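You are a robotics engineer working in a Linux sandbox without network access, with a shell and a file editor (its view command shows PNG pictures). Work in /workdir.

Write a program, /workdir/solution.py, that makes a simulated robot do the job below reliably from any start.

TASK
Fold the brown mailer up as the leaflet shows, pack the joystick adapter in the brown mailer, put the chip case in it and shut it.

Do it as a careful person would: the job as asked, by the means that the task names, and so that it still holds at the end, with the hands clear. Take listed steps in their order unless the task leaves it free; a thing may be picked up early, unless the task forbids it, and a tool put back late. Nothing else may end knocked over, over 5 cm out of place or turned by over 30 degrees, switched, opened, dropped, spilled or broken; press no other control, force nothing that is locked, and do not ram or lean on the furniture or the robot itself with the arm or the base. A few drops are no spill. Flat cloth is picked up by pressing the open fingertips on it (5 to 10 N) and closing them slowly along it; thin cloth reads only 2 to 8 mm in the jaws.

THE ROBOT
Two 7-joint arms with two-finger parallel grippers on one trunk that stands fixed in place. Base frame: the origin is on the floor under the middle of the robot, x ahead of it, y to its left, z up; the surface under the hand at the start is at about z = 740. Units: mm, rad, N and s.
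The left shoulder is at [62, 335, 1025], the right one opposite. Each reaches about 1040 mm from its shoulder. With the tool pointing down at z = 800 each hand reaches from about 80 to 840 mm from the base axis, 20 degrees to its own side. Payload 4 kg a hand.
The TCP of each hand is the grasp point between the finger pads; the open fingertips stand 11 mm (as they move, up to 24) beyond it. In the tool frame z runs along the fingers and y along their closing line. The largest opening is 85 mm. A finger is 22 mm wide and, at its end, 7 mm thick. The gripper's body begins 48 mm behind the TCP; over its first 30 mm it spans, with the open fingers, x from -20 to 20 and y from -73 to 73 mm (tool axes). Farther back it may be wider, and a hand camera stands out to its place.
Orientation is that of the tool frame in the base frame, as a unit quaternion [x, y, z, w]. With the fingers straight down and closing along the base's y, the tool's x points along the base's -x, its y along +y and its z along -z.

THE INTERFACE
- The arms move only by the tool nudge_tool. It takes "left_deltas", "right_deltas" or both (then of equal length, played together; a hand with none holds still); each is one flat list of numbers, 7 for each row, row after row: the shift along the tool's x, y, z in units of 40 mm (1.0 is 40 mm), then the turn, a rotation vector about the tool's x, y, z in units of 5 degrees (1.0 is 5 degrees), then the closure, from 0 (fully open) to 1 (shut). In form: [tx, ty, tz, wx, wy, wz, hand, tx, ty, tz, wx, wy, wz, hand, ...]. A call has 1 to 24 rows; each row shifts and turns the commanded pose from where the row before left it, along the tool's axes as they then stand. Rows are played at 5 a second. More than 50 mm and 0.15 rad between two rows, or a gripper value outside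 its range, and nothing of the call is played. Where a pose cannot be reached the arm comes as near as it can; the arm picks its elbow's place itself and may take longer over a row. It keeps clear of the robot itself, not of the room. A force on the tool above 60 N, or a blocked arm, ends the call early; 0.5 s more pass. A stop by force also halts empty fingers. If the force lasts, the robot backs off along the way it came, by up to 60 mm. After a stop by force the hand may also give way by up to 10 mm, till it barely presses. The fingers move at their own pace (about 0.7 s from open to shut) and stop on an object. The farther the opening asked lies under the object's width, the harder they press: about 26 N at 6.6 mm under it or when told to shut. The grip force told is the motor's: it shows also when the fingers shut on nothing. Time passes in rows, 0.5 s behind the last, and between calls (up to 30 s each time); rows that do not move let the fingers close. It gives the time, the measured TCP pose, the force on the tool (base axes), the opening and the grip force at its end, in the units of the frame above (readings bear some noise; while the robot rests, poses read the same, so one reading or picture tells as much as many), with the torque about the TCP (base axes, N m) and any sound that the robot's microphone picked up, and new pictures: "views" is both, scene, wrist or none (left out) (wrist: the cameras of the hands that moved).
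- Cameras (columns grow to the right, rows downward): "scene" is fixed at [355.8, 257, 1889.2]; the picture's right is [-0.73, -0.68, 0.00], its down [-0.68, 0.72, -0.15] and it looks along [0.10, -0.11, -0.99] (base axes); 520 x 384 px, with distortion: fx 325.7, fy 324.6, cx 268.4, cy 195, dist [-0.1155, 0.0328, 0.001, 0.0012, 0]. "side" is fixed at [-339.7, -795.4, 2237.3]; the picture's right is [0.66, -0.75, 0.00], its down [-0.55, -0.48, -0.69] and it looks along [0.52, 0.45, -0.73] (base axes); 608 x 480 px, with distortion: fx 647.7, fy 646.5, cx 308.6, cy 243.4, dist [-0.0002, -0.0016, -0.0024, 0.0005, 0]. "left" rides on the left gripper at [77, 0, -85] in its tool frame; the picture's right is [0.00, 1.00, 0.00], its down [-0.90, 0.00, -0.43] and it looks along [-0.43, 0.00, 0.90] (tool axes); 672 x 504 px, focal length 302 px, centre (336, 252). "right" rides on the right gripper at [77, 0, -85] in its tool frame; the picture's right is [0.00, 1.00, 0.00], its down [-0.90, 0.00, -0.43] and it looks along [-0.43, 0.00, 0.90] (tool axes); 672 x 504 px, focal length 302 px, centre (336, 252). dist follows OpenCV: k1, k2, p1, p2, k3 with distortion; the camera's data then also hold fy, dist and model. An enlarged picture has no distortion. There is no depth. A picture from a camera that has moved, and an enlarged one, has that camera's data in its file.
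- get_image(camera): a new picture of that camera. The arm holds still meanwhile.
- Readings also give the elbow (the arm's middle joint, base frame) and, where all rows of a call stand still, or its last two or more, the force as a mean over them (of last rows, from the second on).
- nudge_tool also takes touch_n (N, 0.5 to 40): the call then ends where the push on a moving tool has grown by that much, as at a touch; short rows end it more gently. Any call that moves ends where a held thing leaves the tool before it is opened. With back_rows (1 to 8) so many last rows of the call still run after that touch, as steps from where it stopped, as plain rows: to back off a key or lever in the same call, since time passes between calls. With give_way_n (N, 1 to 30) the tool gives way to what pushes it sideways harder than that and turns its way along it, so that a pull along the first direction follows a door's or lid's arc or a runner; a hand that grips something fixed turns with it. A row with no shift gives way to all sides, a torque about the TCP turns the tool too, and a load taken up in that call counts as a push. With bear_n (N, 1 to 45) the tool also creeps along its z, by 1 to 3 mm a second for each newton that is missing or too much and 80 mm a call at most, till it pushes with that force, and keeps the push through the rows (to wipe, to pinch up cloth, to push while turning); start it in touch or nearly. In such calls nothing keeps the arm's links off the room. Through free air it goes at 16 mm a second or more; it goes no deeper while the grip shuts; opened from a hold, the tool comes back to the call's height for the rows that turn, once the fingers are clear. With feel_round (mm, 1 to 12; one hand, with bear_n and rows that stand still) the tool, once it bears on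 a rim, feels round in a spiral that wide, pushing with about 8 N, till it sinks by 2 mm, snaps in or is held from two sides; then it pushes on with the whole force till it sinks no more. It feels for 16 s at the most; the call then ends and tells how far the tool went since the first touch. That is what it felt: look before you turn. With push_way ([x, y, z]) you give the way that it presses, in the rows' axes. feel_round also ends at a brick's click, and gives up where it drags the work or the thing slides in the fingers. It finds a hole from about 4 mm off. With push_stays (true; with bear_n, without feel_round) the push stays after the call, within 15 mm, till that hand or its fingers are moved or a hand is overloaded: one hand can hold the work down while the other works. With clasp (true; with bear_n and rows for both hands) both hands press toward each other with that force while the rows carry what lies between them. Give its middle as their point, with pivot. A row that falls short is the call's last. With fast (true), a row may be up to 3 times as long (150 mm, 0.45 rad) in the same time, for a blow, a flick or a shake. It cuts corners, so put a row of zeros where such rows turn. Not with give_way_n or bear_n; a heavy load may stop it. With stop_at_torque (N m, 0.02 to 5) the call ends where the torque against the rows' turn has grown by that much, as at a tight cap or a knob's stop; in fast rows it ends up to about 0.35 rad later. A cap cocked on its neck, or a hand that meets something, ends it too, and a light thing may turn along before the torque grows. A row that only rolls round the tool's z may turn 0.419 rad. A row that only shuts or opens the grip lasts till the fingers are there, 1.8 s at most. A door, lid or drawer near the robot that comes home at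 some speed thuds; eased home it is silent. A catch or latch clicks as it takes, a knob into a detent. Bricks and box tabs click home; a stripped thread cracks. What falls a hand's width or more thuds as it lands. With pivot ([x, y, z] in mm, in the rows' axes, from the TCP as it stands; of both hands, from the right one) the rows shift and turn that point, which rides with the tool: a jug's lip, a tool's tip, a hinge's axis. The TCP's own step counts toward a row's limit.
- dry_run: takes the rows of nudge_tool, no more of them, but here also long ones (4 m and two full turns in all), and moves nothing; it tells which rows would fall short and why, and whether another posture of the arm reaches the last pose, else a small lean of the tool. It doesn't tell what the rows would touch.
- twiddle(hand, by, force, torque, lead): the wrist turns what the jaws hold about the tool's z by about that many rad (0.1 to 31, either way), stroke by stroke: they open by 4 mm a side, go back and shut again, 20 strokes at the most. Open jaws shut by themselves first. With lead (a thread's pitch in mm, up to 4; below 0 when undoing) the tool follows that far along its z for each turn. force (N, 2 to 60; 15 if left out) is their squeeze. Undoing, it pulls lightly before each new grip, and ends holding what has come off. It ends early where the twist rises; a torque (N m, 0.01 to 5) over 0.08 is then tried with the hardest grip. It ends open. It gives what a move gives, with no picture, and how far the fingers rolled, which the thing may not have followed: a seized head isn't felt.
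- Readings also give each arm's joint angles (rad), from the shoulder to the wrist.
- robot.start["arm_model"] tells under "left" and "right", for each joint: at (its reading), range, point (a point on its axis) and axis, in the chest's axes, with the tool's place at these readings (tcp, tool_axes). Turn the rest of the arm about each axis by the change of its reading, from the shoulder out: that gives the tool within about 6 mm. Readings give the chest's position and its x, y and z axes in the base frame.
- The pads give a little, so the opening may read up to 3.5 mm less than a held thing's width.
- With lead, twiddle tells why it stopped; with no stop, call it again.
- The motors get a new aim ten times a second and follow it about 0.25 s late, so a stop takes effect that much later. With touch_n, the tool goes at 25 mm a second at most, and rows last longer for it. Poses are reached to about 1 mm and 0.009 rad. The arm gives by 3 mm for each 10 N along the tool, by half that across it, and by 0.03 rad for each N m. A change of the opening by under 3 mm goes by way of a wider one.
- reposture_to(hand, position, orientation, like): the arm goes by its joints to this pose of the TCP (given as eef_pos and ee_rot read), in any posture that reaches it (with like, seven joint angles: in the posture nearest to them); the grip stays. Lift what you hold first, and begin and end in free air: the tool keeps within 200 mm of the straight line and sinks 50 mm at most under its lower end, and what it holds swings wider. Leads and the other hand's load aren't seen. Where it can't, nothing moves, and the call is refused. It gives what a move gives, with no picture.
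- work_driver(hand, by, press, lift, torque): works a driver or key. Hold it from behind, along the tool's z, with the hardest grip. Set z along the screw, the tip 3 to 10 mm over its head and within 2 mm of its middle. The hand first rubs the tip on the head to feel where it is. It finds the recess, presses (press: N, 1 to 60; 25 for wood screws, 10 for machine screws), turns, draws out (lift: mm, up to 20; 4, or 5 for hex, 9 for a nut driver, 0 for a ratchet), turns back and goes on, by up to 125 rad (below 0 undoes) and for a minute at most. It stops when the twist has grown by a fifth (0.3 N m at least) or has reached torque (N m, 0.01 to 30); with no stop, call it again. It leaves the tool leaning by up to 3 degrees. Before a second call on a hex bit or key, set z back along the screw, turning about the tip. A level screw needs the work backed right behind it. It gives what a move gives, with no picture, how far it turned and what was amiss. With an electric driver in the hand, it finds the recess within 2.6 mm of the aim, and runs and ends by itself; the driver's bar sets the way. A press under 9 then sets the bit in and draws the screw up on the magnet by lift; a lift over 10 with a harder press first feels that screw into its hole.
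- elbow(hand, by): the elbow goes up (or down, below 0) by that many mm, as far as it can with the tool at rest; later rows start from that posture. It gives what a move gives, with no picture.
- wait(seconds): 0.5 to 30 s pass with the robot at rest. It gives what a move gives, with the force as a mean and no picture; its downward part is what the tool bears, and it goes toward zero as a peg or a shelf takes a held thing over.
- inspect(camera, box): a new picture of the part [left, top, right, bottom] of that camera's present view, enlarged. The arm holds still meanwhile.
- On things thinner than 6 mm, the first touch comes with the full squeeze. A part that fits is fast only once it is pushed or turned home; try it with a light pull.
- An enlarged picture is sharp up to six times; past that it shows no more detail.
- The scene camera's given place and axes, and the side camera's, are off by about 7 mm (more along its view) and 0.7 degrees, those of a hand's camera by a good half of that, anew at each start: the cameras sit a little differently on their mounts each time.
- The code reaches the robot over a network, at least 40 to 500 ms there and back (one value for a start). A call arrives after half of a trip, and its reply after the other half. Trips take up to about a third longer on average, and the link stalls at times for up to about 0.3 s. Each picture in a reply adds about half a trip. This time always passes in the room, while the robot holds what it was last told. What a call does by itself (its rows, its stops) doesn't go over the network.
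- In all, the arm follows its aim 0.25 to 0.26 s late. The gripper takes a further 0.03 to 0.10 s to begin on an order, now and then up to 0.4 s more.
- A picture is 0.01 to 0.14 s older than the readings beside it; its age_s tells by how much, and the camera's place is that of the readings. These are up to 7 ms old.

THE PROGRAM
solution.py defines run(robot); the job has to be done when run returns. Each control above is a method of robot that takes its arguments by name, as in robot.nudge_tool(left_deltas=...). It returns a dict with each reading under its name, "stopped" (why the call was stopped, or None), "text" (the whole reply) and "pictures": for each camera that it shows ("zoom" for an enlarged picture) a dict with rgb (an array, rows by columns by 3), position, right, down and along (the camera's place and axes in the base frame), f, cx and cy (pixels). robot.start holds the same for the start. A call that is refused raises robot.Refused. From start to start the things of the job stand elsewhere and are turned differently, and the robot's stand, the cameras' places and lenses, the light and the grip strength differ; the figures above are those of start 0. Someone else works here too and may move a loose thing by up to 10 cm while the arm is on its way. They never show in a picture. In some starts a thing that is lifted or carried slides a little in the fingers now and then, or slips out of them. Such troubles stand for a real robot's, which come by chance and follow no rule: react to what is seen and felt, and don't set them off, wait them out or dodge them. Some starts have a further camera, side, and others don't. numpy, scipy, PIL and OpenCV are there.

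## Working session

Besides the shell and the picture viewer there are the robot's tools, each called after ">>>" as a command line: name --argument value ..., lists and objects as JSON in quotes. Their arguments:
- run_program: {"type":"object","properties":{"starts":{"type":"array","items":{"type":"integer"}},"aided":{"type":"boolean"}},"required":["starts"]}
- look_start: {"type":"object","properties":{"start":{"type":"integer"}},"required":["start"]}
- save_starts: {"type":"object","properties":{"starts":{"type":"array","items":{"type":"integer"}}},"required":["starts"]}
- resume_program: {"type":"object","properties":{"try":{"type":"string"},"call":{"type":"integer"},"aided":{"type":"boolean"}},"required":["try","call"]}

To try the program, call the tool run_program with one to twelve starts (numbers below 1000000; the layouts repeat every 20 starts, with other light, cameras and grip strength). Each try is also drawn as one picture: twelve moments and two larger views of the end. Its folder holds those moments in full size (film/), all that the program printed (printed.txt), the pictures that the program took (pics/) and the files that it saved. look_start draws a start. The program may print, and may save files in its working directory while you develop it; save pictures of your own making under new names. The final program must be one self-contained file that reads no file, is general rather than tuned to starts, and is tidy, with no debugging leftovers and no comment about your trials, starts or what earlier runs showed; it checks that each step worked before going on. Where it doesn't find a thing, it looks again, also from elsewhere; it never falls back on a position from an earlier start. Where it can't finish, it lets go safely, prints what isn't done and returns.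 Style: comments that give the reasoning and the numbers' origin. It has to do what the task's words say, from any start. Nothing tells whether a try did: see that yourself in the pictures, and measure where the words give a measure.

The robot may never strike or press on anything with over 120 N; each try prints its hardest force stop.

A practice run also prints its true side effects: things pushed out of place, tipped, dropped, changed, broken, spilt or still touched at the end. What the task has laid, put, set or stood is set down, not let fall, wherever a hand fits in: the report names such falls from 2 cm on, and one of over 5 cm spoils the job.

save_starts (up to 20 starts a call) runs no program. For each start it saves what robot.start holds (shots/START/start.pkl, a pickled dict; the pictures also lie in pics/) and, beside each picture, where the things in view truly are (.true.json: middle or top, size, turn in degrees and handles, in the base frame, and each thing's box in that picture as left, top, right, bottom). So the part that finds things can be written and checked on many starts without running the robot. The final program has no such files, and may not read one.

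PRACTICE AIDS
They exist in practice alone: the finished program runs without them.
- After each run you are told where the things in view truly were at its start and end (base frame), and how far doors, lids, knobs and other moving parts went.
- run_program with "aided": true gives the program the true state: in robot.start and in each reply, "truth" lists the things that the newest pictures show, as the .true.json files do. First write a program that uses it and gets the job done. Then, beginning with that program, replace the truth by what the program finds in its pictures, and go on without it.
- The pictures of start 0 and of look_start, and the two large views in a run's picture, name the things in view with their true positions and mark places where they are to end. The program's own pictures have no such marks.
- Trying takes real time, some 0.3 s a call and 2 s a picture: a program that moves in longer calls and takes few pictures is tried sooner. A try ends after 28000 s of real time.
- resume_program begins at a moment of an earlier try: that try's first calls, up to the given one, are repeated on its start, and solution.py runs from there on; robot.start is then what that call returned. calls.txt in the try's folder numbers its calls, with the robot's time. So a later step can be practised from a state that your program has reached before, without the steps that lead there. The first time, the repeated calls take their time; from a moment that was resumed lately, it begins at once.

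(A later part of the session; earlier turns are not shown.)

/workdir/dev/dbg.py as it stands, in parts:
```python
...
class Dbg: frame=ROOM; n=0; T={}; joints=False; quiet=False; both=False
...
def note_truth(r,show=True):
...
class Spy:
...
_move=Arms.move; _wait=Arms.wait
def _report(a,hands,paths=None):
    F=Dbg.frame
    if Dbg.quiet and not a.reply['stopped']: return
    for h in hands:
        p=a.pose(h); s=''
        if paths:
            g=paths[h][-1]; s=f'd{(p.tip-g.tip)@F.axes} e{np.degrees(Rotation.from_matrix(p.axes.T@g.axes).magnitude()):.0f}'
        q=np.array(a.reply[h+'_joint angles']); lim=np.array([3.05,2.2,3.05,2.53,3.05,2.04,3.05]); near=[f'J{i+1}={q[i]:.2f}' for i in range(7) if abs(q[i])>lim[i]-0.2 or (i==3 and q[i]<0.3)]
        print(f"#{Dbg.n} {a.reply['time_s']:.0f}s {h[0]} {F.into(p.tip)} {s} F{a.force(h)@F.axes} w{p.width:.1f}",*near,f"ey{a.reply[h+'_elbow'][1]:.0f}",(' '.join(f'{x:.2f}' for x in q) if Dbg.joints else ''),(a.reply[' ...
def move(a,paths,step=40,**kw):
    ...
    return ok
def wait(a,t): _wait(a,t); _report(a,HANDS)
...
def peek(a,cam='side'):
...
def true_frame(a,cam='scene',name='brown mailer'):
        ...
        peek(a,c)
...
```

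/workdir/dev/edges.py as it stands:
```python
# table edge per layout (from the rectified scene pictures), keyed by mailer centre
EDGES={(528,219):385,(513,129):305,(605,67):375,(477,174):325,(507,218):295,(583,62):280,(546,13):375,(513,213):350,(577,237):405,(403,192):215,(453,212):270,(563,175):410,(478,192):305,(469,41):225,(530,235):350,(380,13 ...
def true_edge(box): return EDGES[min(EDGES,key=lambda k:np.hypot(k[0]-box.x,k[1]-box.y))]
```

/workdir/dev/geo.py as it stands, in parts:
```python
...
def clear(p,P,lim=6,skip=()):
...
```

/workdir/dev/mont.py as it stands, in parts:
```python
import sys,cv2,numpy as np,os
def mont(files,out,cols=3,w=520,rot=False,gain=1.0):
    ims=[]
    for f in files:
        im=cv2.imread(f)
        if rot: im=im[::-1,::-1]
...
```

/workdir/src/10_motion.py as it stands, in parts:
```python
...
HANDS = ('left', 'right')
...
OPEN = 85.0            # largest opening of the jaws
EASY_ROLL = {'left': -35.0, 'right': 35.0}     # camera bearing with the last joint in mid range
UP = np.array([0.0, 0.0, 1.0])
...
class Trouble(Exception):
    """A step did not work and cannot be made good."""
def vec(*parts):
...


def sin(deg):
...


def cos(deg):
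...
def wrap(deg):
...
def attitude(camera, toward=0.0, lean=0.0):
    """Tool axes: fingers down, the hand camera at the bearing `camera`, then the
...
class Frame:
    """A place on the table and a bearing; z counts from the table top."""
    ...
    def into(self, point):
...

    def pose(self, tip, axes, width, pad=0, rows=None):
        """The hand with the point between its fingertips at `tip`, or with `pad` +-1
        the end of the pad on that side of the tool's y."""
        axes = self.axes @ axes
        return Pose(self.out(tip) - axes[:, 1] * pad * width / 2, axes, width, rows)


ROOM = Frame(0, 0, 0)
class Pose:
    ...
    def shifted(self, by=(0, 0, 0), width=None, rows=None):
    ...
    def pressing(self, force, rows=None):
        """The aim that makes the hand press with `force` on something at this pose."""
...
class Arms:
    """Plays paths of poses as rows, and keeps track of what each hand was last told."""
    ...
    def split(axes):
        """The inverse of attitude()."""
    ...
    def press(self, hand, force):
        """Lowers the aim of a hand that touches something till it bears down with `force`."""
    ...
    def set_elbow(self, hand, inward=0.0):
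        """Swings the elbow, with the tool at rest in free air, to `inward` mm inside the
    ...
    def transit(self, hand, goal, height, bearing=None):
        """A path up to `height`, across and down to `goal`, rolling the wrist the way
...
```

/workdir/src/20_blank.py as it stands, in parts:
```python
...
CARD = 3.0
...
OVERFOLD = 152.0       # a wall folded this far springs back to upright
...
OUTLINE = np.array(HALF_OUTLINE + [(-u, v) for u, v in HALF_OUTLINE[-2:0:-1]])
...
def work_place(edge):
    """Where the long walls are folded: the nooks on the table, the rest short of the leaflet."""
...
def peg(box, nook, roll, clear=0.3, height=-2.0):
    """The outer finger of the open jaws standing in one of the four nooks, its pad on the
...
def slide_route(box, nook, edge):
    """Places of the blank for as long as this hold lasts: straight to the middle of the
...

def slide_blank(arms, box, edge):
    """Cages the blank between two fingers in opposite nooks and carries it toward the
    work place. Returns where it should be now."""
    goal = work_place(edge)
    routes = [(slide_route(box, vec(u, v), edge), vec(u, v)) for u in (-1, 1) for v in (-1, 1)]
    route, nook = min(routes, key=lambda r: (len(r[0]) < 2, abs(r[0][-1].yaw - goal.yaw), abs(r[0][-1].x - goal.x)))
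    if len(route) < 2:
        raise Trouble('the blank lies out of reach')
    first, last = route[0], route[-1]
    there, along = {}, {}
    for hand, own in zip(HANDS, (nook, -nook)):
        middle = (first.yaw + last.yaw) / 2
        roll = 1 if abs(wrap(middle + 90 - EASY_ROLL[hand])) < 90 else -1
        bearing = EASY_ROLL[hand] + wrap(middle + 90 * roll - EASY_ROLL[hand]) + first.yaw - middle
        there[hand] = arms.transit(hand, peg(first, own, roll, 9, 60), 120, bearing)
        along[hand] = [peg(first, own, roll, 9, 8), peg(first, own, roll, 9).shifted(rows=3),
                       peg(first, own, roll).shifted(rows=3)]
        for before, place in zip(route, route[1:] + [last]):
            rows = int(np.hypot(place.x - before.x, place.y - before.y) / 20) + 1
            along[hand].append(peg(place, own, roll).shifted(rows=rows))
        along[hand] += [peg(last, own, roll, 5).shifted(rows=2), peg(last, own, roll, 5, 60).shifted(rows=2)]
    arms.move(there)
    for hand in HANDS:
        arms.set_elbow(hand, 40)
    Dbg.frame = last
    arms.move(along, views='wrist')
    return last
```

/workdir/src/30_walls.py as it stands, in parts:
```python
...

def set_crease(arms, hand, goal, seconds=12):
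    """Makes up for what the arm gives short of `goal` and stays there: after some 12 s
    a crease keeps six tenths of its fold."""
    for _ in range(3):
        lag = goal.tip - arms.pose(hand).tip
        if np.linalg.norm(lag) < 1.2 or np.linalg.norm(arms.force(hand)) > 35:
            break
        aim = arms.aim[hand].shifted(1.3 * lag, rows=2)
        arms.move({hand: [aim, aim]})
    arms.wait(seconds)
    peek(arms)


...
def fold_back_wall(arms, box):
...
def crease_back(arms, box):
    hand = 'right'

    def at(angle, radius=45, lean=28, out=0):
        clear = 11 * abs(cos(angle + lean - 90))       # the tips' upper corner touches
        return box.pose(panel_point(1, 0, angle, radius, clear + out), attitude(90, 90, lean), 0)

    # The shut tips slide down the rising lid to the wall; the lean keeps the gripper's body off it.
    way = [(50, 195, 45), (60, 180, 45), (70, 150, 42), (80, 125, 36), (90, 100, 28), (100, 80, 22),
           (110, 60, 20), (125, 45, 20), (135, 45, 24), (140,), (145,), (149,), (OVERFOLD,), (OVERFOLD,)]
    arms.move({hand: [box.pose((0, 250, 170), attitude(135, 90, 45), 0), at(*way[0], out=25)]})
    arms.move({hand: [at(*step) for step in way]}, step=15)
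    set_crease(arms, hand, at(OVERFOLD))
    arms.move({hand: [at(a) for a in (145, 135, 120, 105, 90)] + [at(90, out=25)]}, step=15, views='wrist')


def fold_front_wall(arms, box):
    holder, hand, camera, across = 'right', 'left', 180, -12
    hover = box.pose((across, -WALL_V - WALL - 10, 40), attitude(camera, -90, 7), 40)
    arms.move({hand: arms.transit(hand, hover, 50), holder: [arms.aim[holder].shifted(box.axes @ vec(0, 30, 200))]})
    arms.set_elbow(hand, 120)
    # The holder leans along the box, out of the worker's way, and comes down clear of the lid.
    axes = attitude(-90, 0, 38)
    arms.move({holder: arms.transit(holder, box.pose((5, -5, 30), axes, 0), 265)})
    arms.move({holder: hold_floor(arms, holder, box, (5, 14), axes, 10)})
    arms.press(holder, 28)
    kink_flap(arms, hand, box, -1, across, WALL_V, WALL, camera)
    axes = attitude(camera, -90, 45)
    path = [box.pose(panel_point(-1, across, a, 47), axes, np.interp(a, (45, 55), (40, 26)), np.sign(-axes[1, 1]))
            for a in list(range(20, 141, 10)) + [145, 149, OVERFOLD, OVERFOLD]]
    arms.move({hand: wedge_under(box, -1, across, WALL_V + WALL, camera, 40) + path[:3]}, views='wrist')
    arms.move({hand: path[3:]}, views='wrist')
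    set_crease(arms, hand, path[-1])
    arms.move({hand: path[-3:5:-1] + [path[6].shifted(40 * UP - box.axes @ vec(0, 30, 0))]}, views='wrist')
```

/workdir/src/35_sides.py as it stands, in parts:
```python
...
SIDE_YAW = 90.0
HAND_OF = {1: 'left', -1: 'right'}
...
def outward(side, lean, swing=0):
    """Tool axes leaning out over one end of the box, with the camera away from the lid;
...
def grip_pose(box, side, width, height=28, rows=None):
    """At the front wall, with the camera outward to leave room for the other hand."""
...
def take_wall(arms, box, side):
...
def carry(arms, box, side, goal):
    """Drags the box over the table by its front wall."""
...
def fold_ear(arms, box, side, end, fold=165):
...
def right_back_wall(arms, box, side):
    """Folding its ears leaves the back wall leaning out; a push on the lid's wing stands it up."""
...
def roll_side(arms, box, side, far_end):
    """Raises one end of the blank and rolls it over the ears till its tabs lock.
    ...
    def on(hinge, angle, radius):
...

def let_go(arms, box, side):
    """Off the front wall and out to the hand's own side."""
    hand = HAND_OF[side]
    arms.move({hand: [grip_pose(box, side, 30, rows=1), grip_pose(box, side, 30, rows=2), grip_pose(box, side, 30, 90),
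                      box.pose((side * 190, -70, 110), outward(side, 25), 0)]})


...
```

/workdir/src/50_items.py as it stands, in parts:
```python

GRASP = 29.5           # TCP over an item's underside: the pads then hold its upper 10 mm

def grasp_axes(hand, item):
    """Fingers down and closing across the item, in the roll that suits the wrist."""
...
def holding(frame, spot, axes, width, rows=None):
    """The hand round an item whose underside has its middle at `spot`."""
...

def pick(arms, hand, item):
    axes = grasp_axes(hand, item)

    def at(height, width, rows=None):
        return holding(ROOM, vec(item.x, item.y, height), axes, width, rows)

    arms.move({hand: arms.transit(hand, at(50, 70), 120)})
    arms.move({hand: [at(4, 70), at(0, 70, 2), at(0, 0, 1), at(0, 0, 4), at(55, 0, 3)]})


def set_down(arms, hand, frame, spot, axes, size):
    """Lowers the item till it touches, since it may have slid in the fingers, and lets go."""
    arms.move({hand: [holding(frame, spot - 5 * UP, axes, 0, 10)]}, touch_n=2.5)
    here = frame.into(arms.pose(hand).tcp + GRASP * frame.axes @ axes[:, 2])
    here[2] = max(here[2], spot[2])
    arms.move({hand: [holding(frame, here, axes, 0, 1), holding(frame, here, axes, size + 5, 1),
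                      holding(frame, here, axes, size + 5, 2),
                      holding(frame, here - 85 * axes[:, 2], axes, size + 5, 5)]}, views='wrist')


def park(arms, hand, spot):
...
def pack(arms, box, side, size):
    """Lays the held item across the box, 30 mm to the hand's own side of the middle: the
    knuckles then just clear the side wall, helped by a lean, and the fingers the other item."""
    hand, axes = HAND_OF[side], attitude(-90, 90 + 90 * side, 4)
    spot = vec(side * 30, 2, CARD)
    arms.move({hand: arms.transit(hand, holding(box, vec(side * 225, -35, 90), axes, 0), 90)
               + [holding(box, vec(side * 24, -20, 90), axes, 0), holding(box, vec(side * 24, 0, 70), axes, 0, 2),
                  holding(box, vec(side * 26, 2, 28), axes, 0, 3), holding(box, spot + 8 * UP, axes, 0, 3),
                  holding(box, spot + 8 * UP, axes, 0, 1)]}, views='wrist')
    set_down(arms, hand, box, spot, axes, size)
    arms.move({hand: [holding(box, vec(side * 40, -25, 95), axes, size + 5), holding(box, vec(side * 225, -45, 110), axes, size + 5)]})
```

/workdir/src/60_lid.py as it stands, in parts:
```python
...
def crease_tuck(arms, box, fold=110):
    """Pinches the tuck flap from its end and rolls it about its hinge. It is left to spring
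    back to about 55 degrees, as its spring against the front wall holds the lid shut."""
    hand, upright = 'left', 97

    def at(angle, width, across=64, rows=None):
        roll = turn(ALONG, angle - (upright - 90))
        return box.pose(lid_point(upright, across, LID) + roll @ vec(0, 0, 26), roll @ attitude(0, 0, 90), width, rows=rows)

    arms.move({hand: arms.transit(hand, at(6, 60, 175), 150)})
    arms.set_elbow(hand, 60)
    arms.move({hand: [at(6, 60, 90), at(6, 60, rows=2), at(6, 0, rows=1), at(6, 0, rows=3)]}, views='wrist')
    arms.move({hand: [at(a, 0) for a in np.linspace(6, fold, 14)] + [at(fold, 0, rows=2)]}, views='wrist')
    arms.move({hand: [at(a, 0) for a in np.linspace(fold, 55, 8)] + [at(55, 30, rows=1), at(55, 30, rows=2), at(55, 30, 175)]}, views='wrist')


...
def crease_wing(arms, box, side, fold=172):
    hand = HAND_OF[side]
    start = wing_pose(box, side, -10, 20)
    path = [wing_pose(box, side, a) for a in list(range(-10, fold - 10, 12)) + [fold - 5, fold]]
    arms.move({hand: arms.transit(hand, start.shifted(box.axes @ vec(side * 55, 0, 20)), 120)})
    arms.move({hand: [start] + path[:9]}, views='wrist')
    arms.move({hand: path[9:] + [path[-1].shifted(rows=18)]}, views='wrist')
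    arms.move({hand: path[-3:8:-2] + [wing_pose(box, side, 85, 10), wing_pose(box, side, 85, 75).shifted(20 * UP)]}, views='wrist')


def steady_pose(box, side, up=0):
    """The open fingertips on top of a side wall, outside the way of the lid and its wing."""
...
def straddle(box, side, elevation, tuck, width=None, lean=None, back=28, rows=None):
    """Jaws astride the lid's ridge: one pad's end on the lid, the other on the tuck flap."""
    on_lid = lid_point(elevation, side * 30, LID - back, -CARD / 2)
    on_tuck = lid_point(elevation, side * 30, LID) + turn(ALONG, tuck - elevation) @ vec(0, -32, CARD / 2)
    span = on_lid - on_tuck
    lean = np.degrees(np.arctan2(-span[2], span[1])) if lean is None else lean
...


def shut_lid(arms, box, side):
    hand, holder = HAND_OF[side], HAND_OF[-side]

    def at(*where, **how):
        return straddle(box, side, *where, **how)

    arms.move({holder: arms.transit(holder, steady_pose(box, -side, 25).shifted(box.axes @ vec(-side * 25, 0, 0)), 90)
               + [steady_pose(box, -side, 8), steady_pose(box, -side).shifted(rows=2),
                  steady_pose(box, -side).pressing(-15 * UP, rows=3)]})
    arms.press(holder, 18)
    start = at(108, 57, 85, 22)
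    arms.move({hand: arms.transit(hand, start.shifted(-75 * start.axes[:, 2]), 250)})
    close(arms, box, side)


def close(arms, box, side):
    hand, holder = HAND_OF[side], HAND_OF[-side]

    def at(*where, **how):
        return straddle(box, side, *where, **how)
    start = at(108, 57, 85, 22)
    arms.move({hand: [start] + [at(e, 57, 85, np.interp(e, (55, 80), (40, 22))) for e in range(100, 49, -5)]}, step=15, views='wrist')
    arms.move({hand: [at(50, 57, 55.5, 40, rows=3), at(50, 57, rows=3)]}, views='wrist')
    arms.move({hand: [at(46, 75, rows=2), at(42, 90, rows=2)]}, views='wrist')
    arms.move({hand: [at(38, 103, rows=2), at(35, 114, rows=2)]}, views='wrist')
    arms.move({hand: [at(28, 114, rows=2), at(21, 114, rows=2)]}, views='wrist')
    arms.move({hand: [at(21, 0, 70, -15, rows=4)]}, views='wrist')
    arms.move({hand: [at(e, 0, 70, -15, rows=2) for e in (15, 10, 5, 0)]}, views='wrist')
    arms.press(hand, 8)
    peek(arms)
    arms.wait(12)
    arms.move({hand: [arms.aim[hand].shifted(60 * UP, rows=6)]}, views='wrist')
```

View /workdir/tmp/m.png

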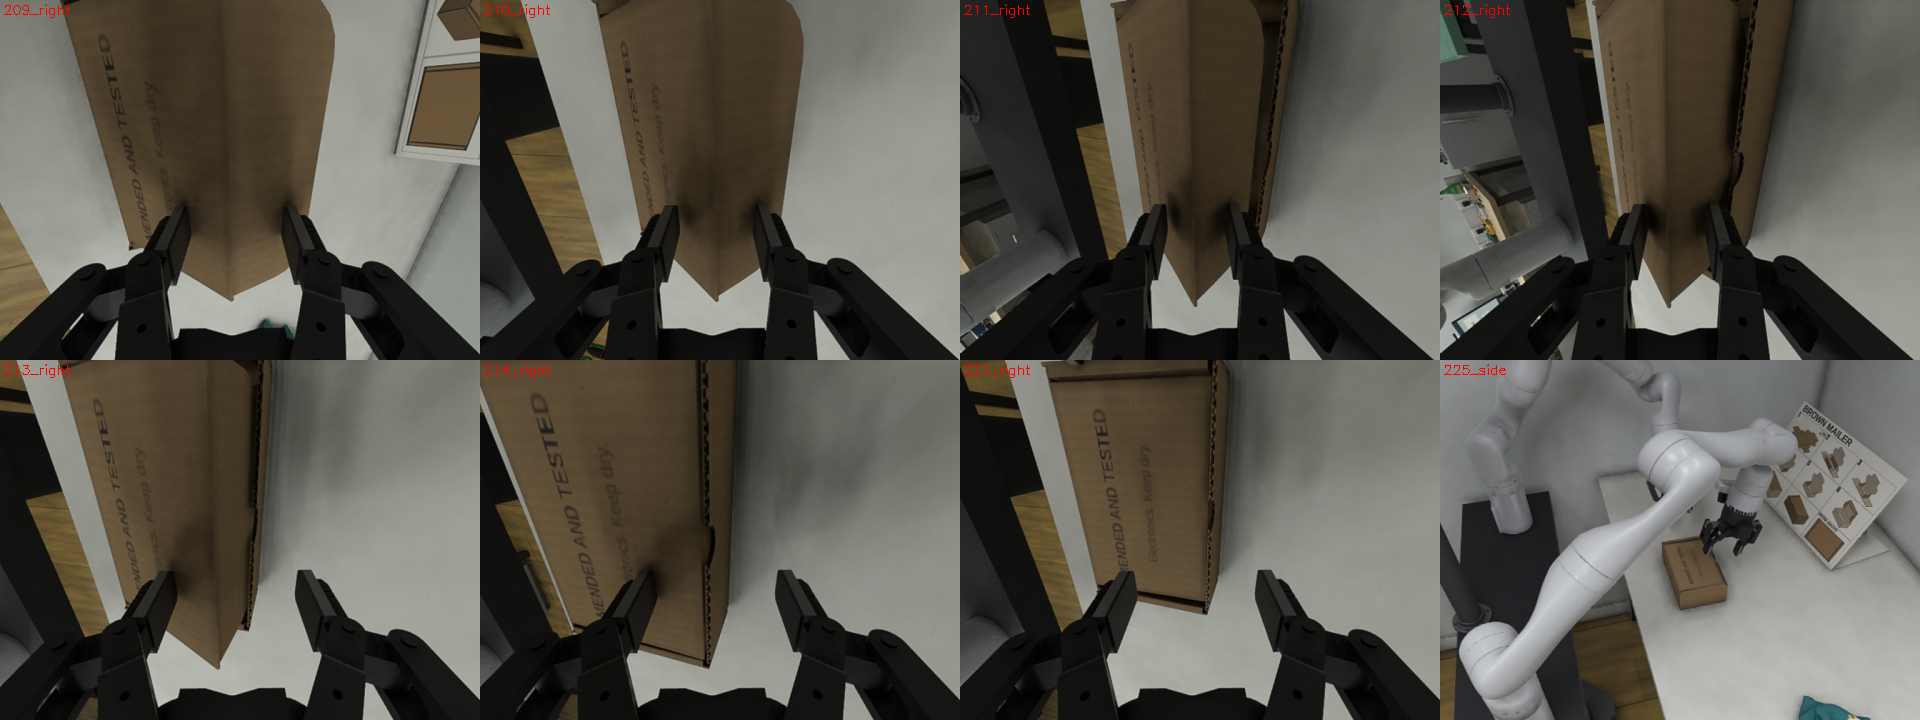

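```bash
cd /workdir
cat > tmp/t2.py <<'E'
exec(open('dev/geo.py').read()); exec(open('dev/edges.py').read())
import json
def things(n):
    T={}
    for f in glob.glob(f'shots/{n}/pics/*.true.json'):
        for t in json.load(open(f))['things']: T[t['name']]=t
    return T
names=set()
for n in range(20):
    T=things(n); names|={k for k in T if not k.startswith('brown')}
    t=T['brown mailer']; box=Frame(*t['centre'][:2],t['yaw']); edge=true_edge(box); goal=work_place(edge)
    s=f"{n} e{edge} M{box.x:.0f},{box.y:.0f},{box.yaw:.0f} "+' '.join(f"{k[:4]}{T[k]['centre'][0]:.0f},{T[k]['centre'][1]:.0f}" for k in T if not k.startswith('brown'))
    near={k:1e9 for k in T if not k.startswith('brown')}
    for k in range(5):
        if abs(wrap(box.yaw-goal.yaw))<4 and np.hypot(box.x-goal.x,box.y-goal.y)<20: break
        routes=[(slide_route(box,vec(u,v),edge),vec(u,v)) for u in(-1,1) for v in(-1,1)]
        route,nook=min(routes,key=lambda r:(len(r[0])<2,abs(r[0][-1].yaw-goal.yaw),abs(r[0][-1].x-goal.x)))
        if len(route)<2: s+=' STUCK'; break
        for f in route:
            for m in near:
                near[m]=min(near[m],-cv2.pointPolygonTest(OUTLINE.astype('f4'),tuple(map(float,f.into(T[m]['centre'])[:2])),True))
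        box=route[-1]; s+=f" ->{box.x:.0f},{box.yaw:.0f}"
    print(s,{k[:4]:round(v) for k,v in near.items()})
print(names)
E
python3 tmp/t2.py; python3 dev/mont.py $(for i in $(seq 0 19); do echo shots/$i/pics/000_scene.png; done) -c 5 -w 390
```

```text
0 e385 M528,219,-35 joys461,457 chip545,-115 teal668,-507 ->555,-132 ->556,-180 {'joys': 59, 'chip': -78, 'teal': 221}
1 e305 M513,129,-81 joys580,409 chip486,-200 ->476,-180 {'joys': 75, 'chip': -78}
2 e375 M605,67,25 joys501,410 chip638,-116 ->550,-14 ->546,-136 ->546,-180 {'joys': 73, 'chip': -85}
3 e325 M477,174,-57 joys535,485 chip468,-116 ->496,-180 {'joys': 97, 'chip': -65}
4 e295 M507,218,-101 joys540,497 chip657,-33 teal618,-507 ->466,-180 {'joys': 61, 'chip': -56, 'teal': 231}
5 e280 M583,62,132 joys564,288 chip329,-197 ->451,-180 {'joys': 54, 'chip': -61}
6 e375 M546,13,8 joys488,382 chip582,-186 ->544,-135 ->546,-180 {'joys': 91, 'chip': -86}
7 e350 M513,213,-61 joys478,489 chip627,-94 teal668,-507 ->523,-140 ->521,-180 {'joys': 65, 'chip': -92, 'teal': 230}
8 e405 M577,237,-97 joys716,511 chip595,-46 teal718,-457 fold636,-808 ->564,-126 ->576,-180 {'joys': 88, 'chip': -115, 'teal': 180, 'fold': 512}
9 e215 M403,192,175 joys339,412 chip411,-147 ->416,-180 {'joys': 97, 'chip': -87}
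10 e270 M453,212,-72 joys646,471 chip389,-63 ->451,-180 {'joys': 81, 'chip': -102}
11 e410 M563,175,-88 joys785,424 chip609,-160 teal718,-557 ->581,-180 {'joys': 111, 'chip': -92, 'teal': 276}
12 e305 M478,192,-82 joys472,473 chip622,-39 teal618,-507 fold536,-858 ->476,-180 {'joys': 60, 'chip': -83, 'teal': 228, 'fold': 562}
13 e225 M469,41,33 joys519,412 chip474,-206 ->423,-21 ->418,-140 ->426,-180 {'joys': 137, 'chip': -78}
14 e350 M530,235,-110 joys420,450 chip552,-58 ->521,-180 {'joys': 79, 'chip': -103}
15 e240 M380,136,-113 joys553,405 chip325,-147 ->441,-180 {'joys': 96, 'chip': -54}
16 e315 M478,65,-79 joys417,369 chip435,-211 ->486,-180 {'joys': 91, 'chip': -36}
17 e320 M551,73,-28 joys457,336 chip443,-183 ->493,-141 ->491,-180 {'joys': 73, 'chip': -58}
18 e325 M516,124,-31 joys426,334 chip544,-187 ->498,-140 ->496,-180 {'joys': 55, 'chip': -87}
19 e255 M461,148,-39 joys557,463 chip446,-108 ->449,-141 ->451,-180 {'joys': 59, 'chip': -85}
{'teal club t-shirt', 'chip case', 'folded club t-shirt', 'joystick adapter'}
```

View /workdir/tmp/m.png

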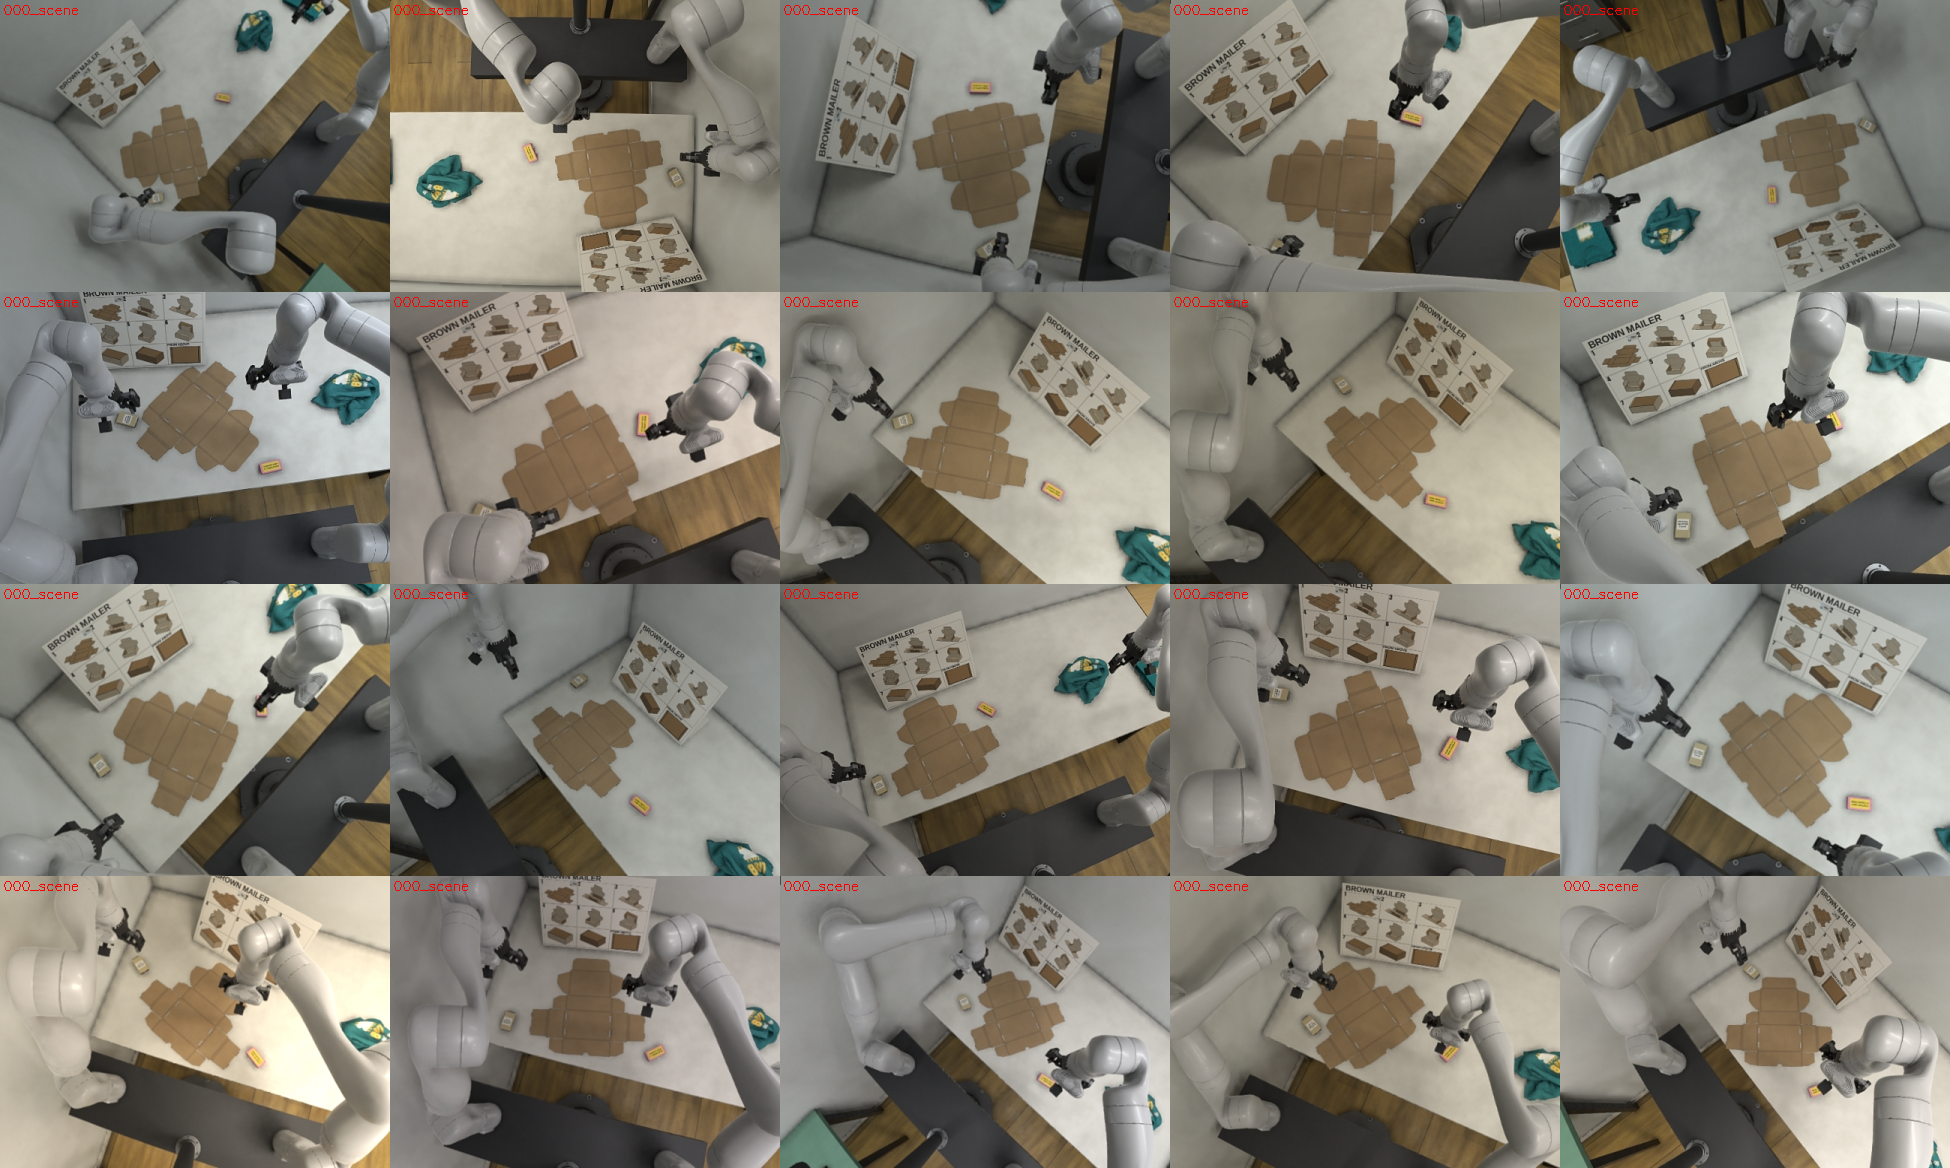

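```bash
cd /workdir && cp -r src tmp/src_v1 && python3 - <<'E'
import re
def sub(p,a,b,n=1):
    s=open(p).read(); assert a in s,(p,a); open(p,'w').write(s.replace(a,b))
for p in('20_blank','30_walls','35_sides','50_items','60_lid'):
    p=f'src/{p}.py'; s=open(p).read()
    s=s.replace(", views='wrist'","").replace("    peek(arms)\n",""); s=re.sub(r"    Dbg.frame = \w+\n","",s); s=re.sub(r" +print\(arms.reply.get.*\n","",s)
    open(p,'w').write(s)
# slide
p='src/20_blank.py'; s=open(p).read(); s=s[:s.index("def slide_blank")]
s+='''def best_nook(box, edge):
    goal = work_place(edge)
    routes = [(slide_route(box, vec(u, v), edge), vec(u, v)) for u in (-1, 1) for v in (-1, 1)]
    route, nook = min(routes, key=lambda r: (len(r[0]) < 2, abs(r[0][-1].yaw - goal.yaw), abs(r[0][-1].x - goal.x)))
    if len(route) < 2:
        raise Trouble('the blank lies out of reach')
    return route, nook


def slide_blank(arms, eyes, box, edge):
    """Cages the blank between two fingers in opposite nooks and carries it toward the
    work place. Returns where it is then."""
    route, nook = best_nook(box, edge)
    first, last = route[0], route[-1]
    middle = (first.yaw + last.yaw) / 2
    nooks = dict(zip(HANDS, (nook, -nook)))
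    roll = {hand: 1 if abs(wrap(middle + 90 - EASY_ROLL[hand])) < 90 else -1 for hand in HANDS}

    def pegs(place, *how, rows=None):
        return {hand: [peg(place, nooks[hand], roll[hand], *how).shifted(rows=rows)] for hand in HANDS}

    def play(steps):
        return arms.move({hand: [pose for step in steps for pose in step[hand]] for hand in HANDS})

    arms.move({hand: arms.transit(hand, pose, 130, EASY_ROLL[hand] + wrap(middle + 90 * roll[hand] - EASY_ROLL[hand]) + first.yaw - middle)
               for hand, (pose,) in pegs(first, 9, 90).items()})
    for hand in HANDS:
        arms.set_elbow(hand, 40)
    seen = eyes.locate(HANDS, first, {})
    if not seen.near(first, 30, 8):
        return seen
    first = Frame(seen.x, seen.y, first.yaw + wrap(seen.yaw - first.yaw))
    steps = [pegs(first, 9, 40), pegs(first, 9, 8), pegs(first, 9, rows=3), pegs(first, rows=3)]
    for before, place in zip([first] + route[1:], route[1:] + [last]):
        steps.append(pegs(place, rows=int(np.hypot(place.x - before.x, place.y - before.y) / 20) + 1))
    play(steps + [pegs(last, 5, rows=2), pegs(last, 5, 40, rows=2), pegs(last, 5, 170)])
    return eyes.locate(HANDS, last, {})


def bring_blank(arms, eyes, box, edge):
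    goal = work_place(edge)
    for _ in range(8):
        box = slide_blank(arms, eyes, box, edge)
        if box.near(goal, 20, 4):
            return box
    raise Trouble('the blank does not come to the work place')
'''
open(p,'w').write(s)
sub('src/10_motion.py','''    def pose(self, tip, axes, width, pad=0, rows=None):''','''    def near(self, other, distance, angle):
        return np.hypot(self.x - other.x, self.y - other.y) < distance and abs(wrap(self.yaw - other.yaw)) < angle

    def pose(self, tip, axes, width, pad=0, rows=None):''')
# walls
p='src/30_walls.py'
sub(p,'''def set_crease(arms, hand, goal, seconds=12):''','''def set_crease(arms, hand, box, side, goal, seconds=12):''')
sub(p,'''    for _ in range(3):
        lag = goal.tip - arms.pose(hand).tip
''','''    normal = box.axes @ vec(0, side * sin(OVERFOLD), -cos(OVERFOLD))
    for _ in range(3):
        lag = normal * (normal @ (goal.tip - arms.pose(hand).tip))
''')
sub(p,"set_crease(arms, hand, at(OVERFOLD))","set_crease(arms, hand, box, 1, at(OVERFOLD))")
sub(p,"set_crease(arms, hand, path[-1])","set_crease(arms, hand, box, -1, path[-1])")
sub(p,'''    arms.move({hand: arms.transit(hand, hover, 50), holder: [arms.aim[holder].shifted(box.axes @ vec(0, 30, 200))]})
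''','''    arms.move({hand: arms.transit(hand, hover, 50)})
''')
s=open(p).read()
s+='''

def fold_long_walls(arms, eyes, box):
    """Step 2 of the leaflet."""
    fold_back_wall(arms, box)
    folds = {'back': 90, 'lid': -7, 'tuck': 8, ('ear', 1, 1): -26, ('ear', -1, 1): -26}
    above = box.pose((-12, -150, 170), attitude(180, -90, 15), 40)
    arms.move({'left': arms.transit('left', above, 50), 'right': [arms.aim['right'].shifted(box.axes @ vec(0, 30, 200))]})
    box = eyes.locate(['left'], box, folds)
    fold_front_wall(arms, box)
    folds.update({'front': 90, ('ear', 1, -1): -26, ('ear', -1, -1): -26})
    arms.move({'left': arms.transit('left', above, 50), 'right': [arms.aim['right'].shifted(90 * UP + box.axes @ vec(0, -25, 0))]})
    return eyes.locate(['left'], box, folds), folds
'''
open(p,'w').write(s)
# sides
p='src/35_sides.py'; s=open(p).read(); s=s[:s.index("def let_go")]
s+='''def watch_pose(box, side):
    """Off the box's end and before its front, so that the camera sees the feet of both walls."""
    return box.pose((side * 190, -70, 130), outward(side, 20), 0)


def let_go(arms, box, side):
    """Off the front wall and out to the hand's own side."""
    hand = HAND_OF[side]
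    arms.move({hand: [grip_pose(box, side, 30, rows=1), grip_pose(box, side, 30, rows=2), grip_pose(box, side, 30, 90),
                      watch_pose(box, side)]})


def watch(arms, eyes, box, folds, side):
    hand = HAND_OF[side]
    arms.move({hand: arms.transit(hand, watch_pose(box, side), 100)})
    return eyes.locate([hand], box, folds)


def end_place(edge, y):
    return Frame(np.clip(480, edge + 80, edge + 240), y, SIDE_YAW)


def hand_over(arms, eyes, box, folds, side, goal):
    """The other hand takes the front wall and brings the box to `goal`, for this side's hand to work on."""
    take_wall(arms, box, -side)
    box = carry(arms, box, -side, goal)
    box = watch(arms, eyes, box, folds, side)
    arms.set_elbow(HAND_OF[side], 50 + 20 * side)
    return box


def fold_ends(arms, eyes, box, folds, edge):
    """Steps 3 to 5 of the leaflet. The box moves away from the working hand, whose
    wrist stands out far when it leans."""
    arms.move({'left': arms.transit('left', end_place(edge, -60).pose((270, 0, 130), outward(1, 20), 0), 100)})
    for side, y in ((1, -60), (-1, -10)):
        box = hand_over(arms, eyes, box, folds, side, end_place(edge, y))
        fold_ear(arms, box, side, 1, 172)
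        fold_ear(arms, box, side, -1, 165)
        folds.update({('ear', side, 1): 88, ('ear', side, -1): 88})
        if side < 0:
            right_back_wall(arms, box, side)
        box = watch(arms, eyes, box, folds, side)
        if side > 0:
            let_go(arms, box, -side)
    for side, far_end in ((-1, 219), (1, 95)):
        if side > 0:
            let_go(arms, box, side)
            box = hand_over(arms, eyes, box, folds, side, end_place(edge, -130))
        roll_side(arms, box, side, far_end)
        folds.update({('outer', side): 90, ('top', side): 82, ('inner', side): 98})
        box = watch(arms, eyes, box, folds, side)
    let_go(arms, box, -1)
    return box
'''
open(p,'w').write(s)
# items
p='src/50_items.py'; s=open(p).read()
i=s.index("def pick("); j=s.index("def set_down")
s=s[:i]+'''def pick(arms, eyes, hand, item):
    """Looks once more from just above the item, since someone may have moved it meanwhile."""
    place = eyes.find_item(item, hand)
    for _ in range(8):
        axes = grasp_axes(hand, place)

        def at(height, width, rows=None):
            return holding(ROOM, vec(place.x, place.y, height), axes, width, rows)

        arms.move({hand: arms.transit(hand, at(45, 70), 120 if np.linalg.norm(at(45, 70).tip - arms.aim[hand].tip) > 60 else 0)})
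        before, place = place, eyes.find_item(item, hand, place)
        place.yaw = before.yaw + wrap(2 * (place.yaw - before.yaw)) / 2
        if not place.near(before, 25, 20):
            continue
        axes = attitude(Arms.split(axes)[0] + place.yaw - before.yaw)
        arms.move({hand: [at(25, 70), at(4, 70, 2), at(0, 70, 2), at(0, 0, 1), at(0, 0, 4), at(55, 0, 3)]})
        if abs(arms.pose(hand).width - item.width) < 5:
            return
    raise Trouble('the %s cannot be picked up' % item.name)


'''+s[j:]
s=s.replace("GRASP = 29.5","""class Item:
    def __init__(self, name, width, length, height):
        self.name, self.width, self.length, self.height = name, width, length, height


ADAPTER = Item('joystick adapter', 42, 77, 17)
CHIP_CASE = Item('chip case', 38, 76, 16)
GRASP = 29.5""")
s=s.replace("""    arms.move({hand: [holding(box, vec(side * 40, -25, 95), axes, size + 5), holding(box, vec(side * 225, -45, 110), axes, size + 5)]})
""","""    arms.move({hand: [holding(box, vec(side * 40, -25, 95), axes, size + 5)]})


def pack_items(arms, eyes, box, folds):
    for side, item in ((1, ADAPTER), (-1, CHIP_CASE)):
        pick(arms, eyes, HAND_OF[side], item)
        pack(arms, box, side, item.width)
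        eyes.inside(HAND_OF[side], box, item)
        box = watch(arms, eyes, box, folds, side)
    return box
""")
open(p,'w').write(s)
# lid
p='src/60_lid.py'; s=open(p).read()
s=s.replace("back=28","back=31").replace("vec(0, -32, CARD / 2)","vec(0, -28, CARD / 2)")
s=s[:s.index("def shut_lid")]+'''def shut_lid(arms, box, side):
    hand, holder = HAND_OF[side], HAND_OF[-side]

    def at(*where, **how):
        return straddle(box, side, *where, **how)

    arms.move({holder: arms.transit(holder, steady_pose(box, -side, 25).shifted(box.axes @ vec(-side * 25, 0, 0)), 90)
               + [steady_pose(box, -side, 8), steady_pose(box, -side).shifted(rows=2),
                  steady_pose(box, -side).pressing(-22 * UP, rows=3)]})
    arms.press(holder, 18)
    start = at(110, 57, 85, 22)
    arms.move({hand: arms.transit(hand, start.shifted(-75 * start.axes[:, 2]), 250)})
    arms.move({hand: [start] + [at(e, 57, 85, np.interp(e, (55, 80), (40, 22))) for e in range(100, 49, -5)]}, step=15)
    arms.move({hand: [at(50, 57, 53, 40, rows=3), at(50, 57, rows=3), at(46, 76, rows=2), at(42, 92, rows=2),
                      at(38, 106, rows=2), at(35, 119, rows=2), at(35, 119, rows=1)]})
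    last = at(35, 119)
    arms.move({hand: [at(28, 119, last.width, -26, rows=2), at(22, 119, last.width, -28, rows=2), at(22, 119, last.width, -28, rows=1)]})
    arms.move({hand: [at(21, 0, 70, -15, rows=4)] + [at(e, 0, 70, -15, rows=2) for e in (15, 10, 5, -1, -4)]})
    arms.press(hand, 7)
    arms.wait(6)
    arms.move({hand: [arms.aim[hand].shifted(70 * UP, rows=6)],
               holder: [arms.aim[holder].shifted(30 * UP, rows=3)]})


def close_mailer(arms, eyes, box, folds, edge):
    """Steps 6 and 7 of the leaflet."""
    box = hand_over(arms, eyes, box, folds, 1, end_place(edge, -130))
    crease_tuck(arms, box)
    crease_wing(arms, box, 1)
    folds.update({'tuck': 57, ('wing', 1): 90})
    box = watch(arms, eyes, box, folds, 1)
    let_go(arms, box, -1)
    box = hand_over(arms, eyes, box, folds, -1, end_place(edge, -10))
    crease_wing(arms, box, -1)
    folds.update({('wing', -1): 90})
    let_go(arms, box, 1)
    box = watch(arms, eyes, box, folds, -1)
    shut_lid(arms, box, -1)
    folds.update({'tuck': 90, 'lid': 90})
    for side in (1, -1):
        box = watch(arms, eyes, box, folds, side)
'''
s=s.replace("path[-1].shifted(rows=18)","path[-1].shifted(rows=12)")
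open(p,'w').write(s)
E
cat > dev/stage0.py <<'E'
import pickle
class TrueEyes:
    """truth-driven stand-in that stores the pictures"""
    def __init__(s,a): s.a=a; s.n=0
    def shoot(s,hands,tag,**extra):
        Dbg.T.clear(); pics={}; q=Dbg.quiet; Dbg.quiet=True
        for h in hands:
            r=s.a.robot.get_image(camera=h); p=dict(r['pictures'][h]); p['rgb']=cv2.imencode('.png',p['rgb'])[1]
            p['tcp']=r[h+'_eef_pos']; p['rot']=r[h+'_ee_rot']; p['width']=r[h+'_width']; pics[h]=p
        if 'brown mailer' not in Dbg.T and tag!='item': s.a.robot.get_image(camera='scene')
        Dbg.quiet=q; s.n+=1
        pickle.dump(dict(tag=tag,pics=pics,truth=dict(Dbg.T),**extra),open(f'look_{s.n:02d}_{tag}.pkl','wb'))
    def locate(s,hands,box,folds):
        s.shoot(hands,'box',prior=(box.x,box.y,box.yaw),folds=dict(folds))
        Dbg.frame=box; print(f'@{s.n} {s.a.reply["time_s"]:.0f}s {box.x:.0f},{box.y:.0f},{box.yaw:.0f}',end=''); q=Dbg.quiet; Dbg.quiet=False
        note_truth({'truth':list(Dbg.T.values())}); Dbg.quiet=q
        t=Dbg.T['brown mailer']; f=Frame(*t['centre'][:2],t['yaw'])
        if abs(wrap(f.yaw-box.yaw))<0.6: f=Frame(f.x,f.y,box.yaw)
        Dbg.frame=f
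        return f
    def find_item(s,item,hand,near=None):
        s.shoot([hand],'item',name=item.name)
        if item.name not in Dbg.T: true_frame(s.a,name=item.name)
        t=Dbg.T[item.name]; print(f'@{s.n} {item.name}',t['centre'],t['yaw']); return Frame(*t['centre'][:2],t['yaw'])
    def inside(s,hand,box,item):
        s.shoot([hand],'inside',name=item.name,prior=(box.x,box.y,box.yaw))
        if item.name in Dbg.T: print(f'@{s.n} inside',box.into(Dbg.T[item.name]['centre']))
    def calibrate(s,box):
        for roll,h in((40,190),(-110,250)):
            s.a.move({hand:s.a.arms_transit(hand,ROOM.pose((box.x,box.y-50+sg*165,h),attitude(sg*roll),OPEN),150) for hand,sg in zip(HANDS,(1,-1))})
            box=s.locate(HANDS,box,{})
        return box
Arms.arms_transit=Arms.transit
def whole(robot,upto=9):
    a=Arms(Spy(robot)); e=TrueEyes(a)
    t=Dbg.T['brown mailer']; box=Frame(*t['centre'][:2],t['yaw']); edge=true_edge(box)
    pick(a,e,'right',CHIP_CASE)
    park(a,'right',Frame(max(edge+55,340),-365,-90))
    box=bring_blank(a,e,box,edge)
    box=e.calibrate(box)
    if upto<1: return
    box,folds=fold_long_walls(a,e,box)
    if upto<2: return
    box=fold_ends(a,e,box,folds,edge)
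    if upto<3: return
    box=pack_items(a,e,box,folds)
    close_mailer(a,e,box,folds,edge)
E
python3 - <<'E'
p='/workdir/dev/dbg.py'; s=open(p).read()
s=s.replace("a.reply.get('sound','')","a.reply.get('heard','')")
s=s.replace("print(f\"#{Dbg.n} {a.reply['time_s']:.0f}s {h[0]}","print(f\"#{Dbg.n} {who()} {a.reply['time_s']:.0f}s {h[0]}")
s=s.replace("def _report(","import sys\ndef who():\n    f=sys._getframe(3)\n    return f.f_code.co_name[:11]\ndef _report(")
open(p,'w').write(s)
E
sh dev/mk.sh <<'E'
def run(robot):
    whole(robot,1)
E
```

```text
(no output)
```

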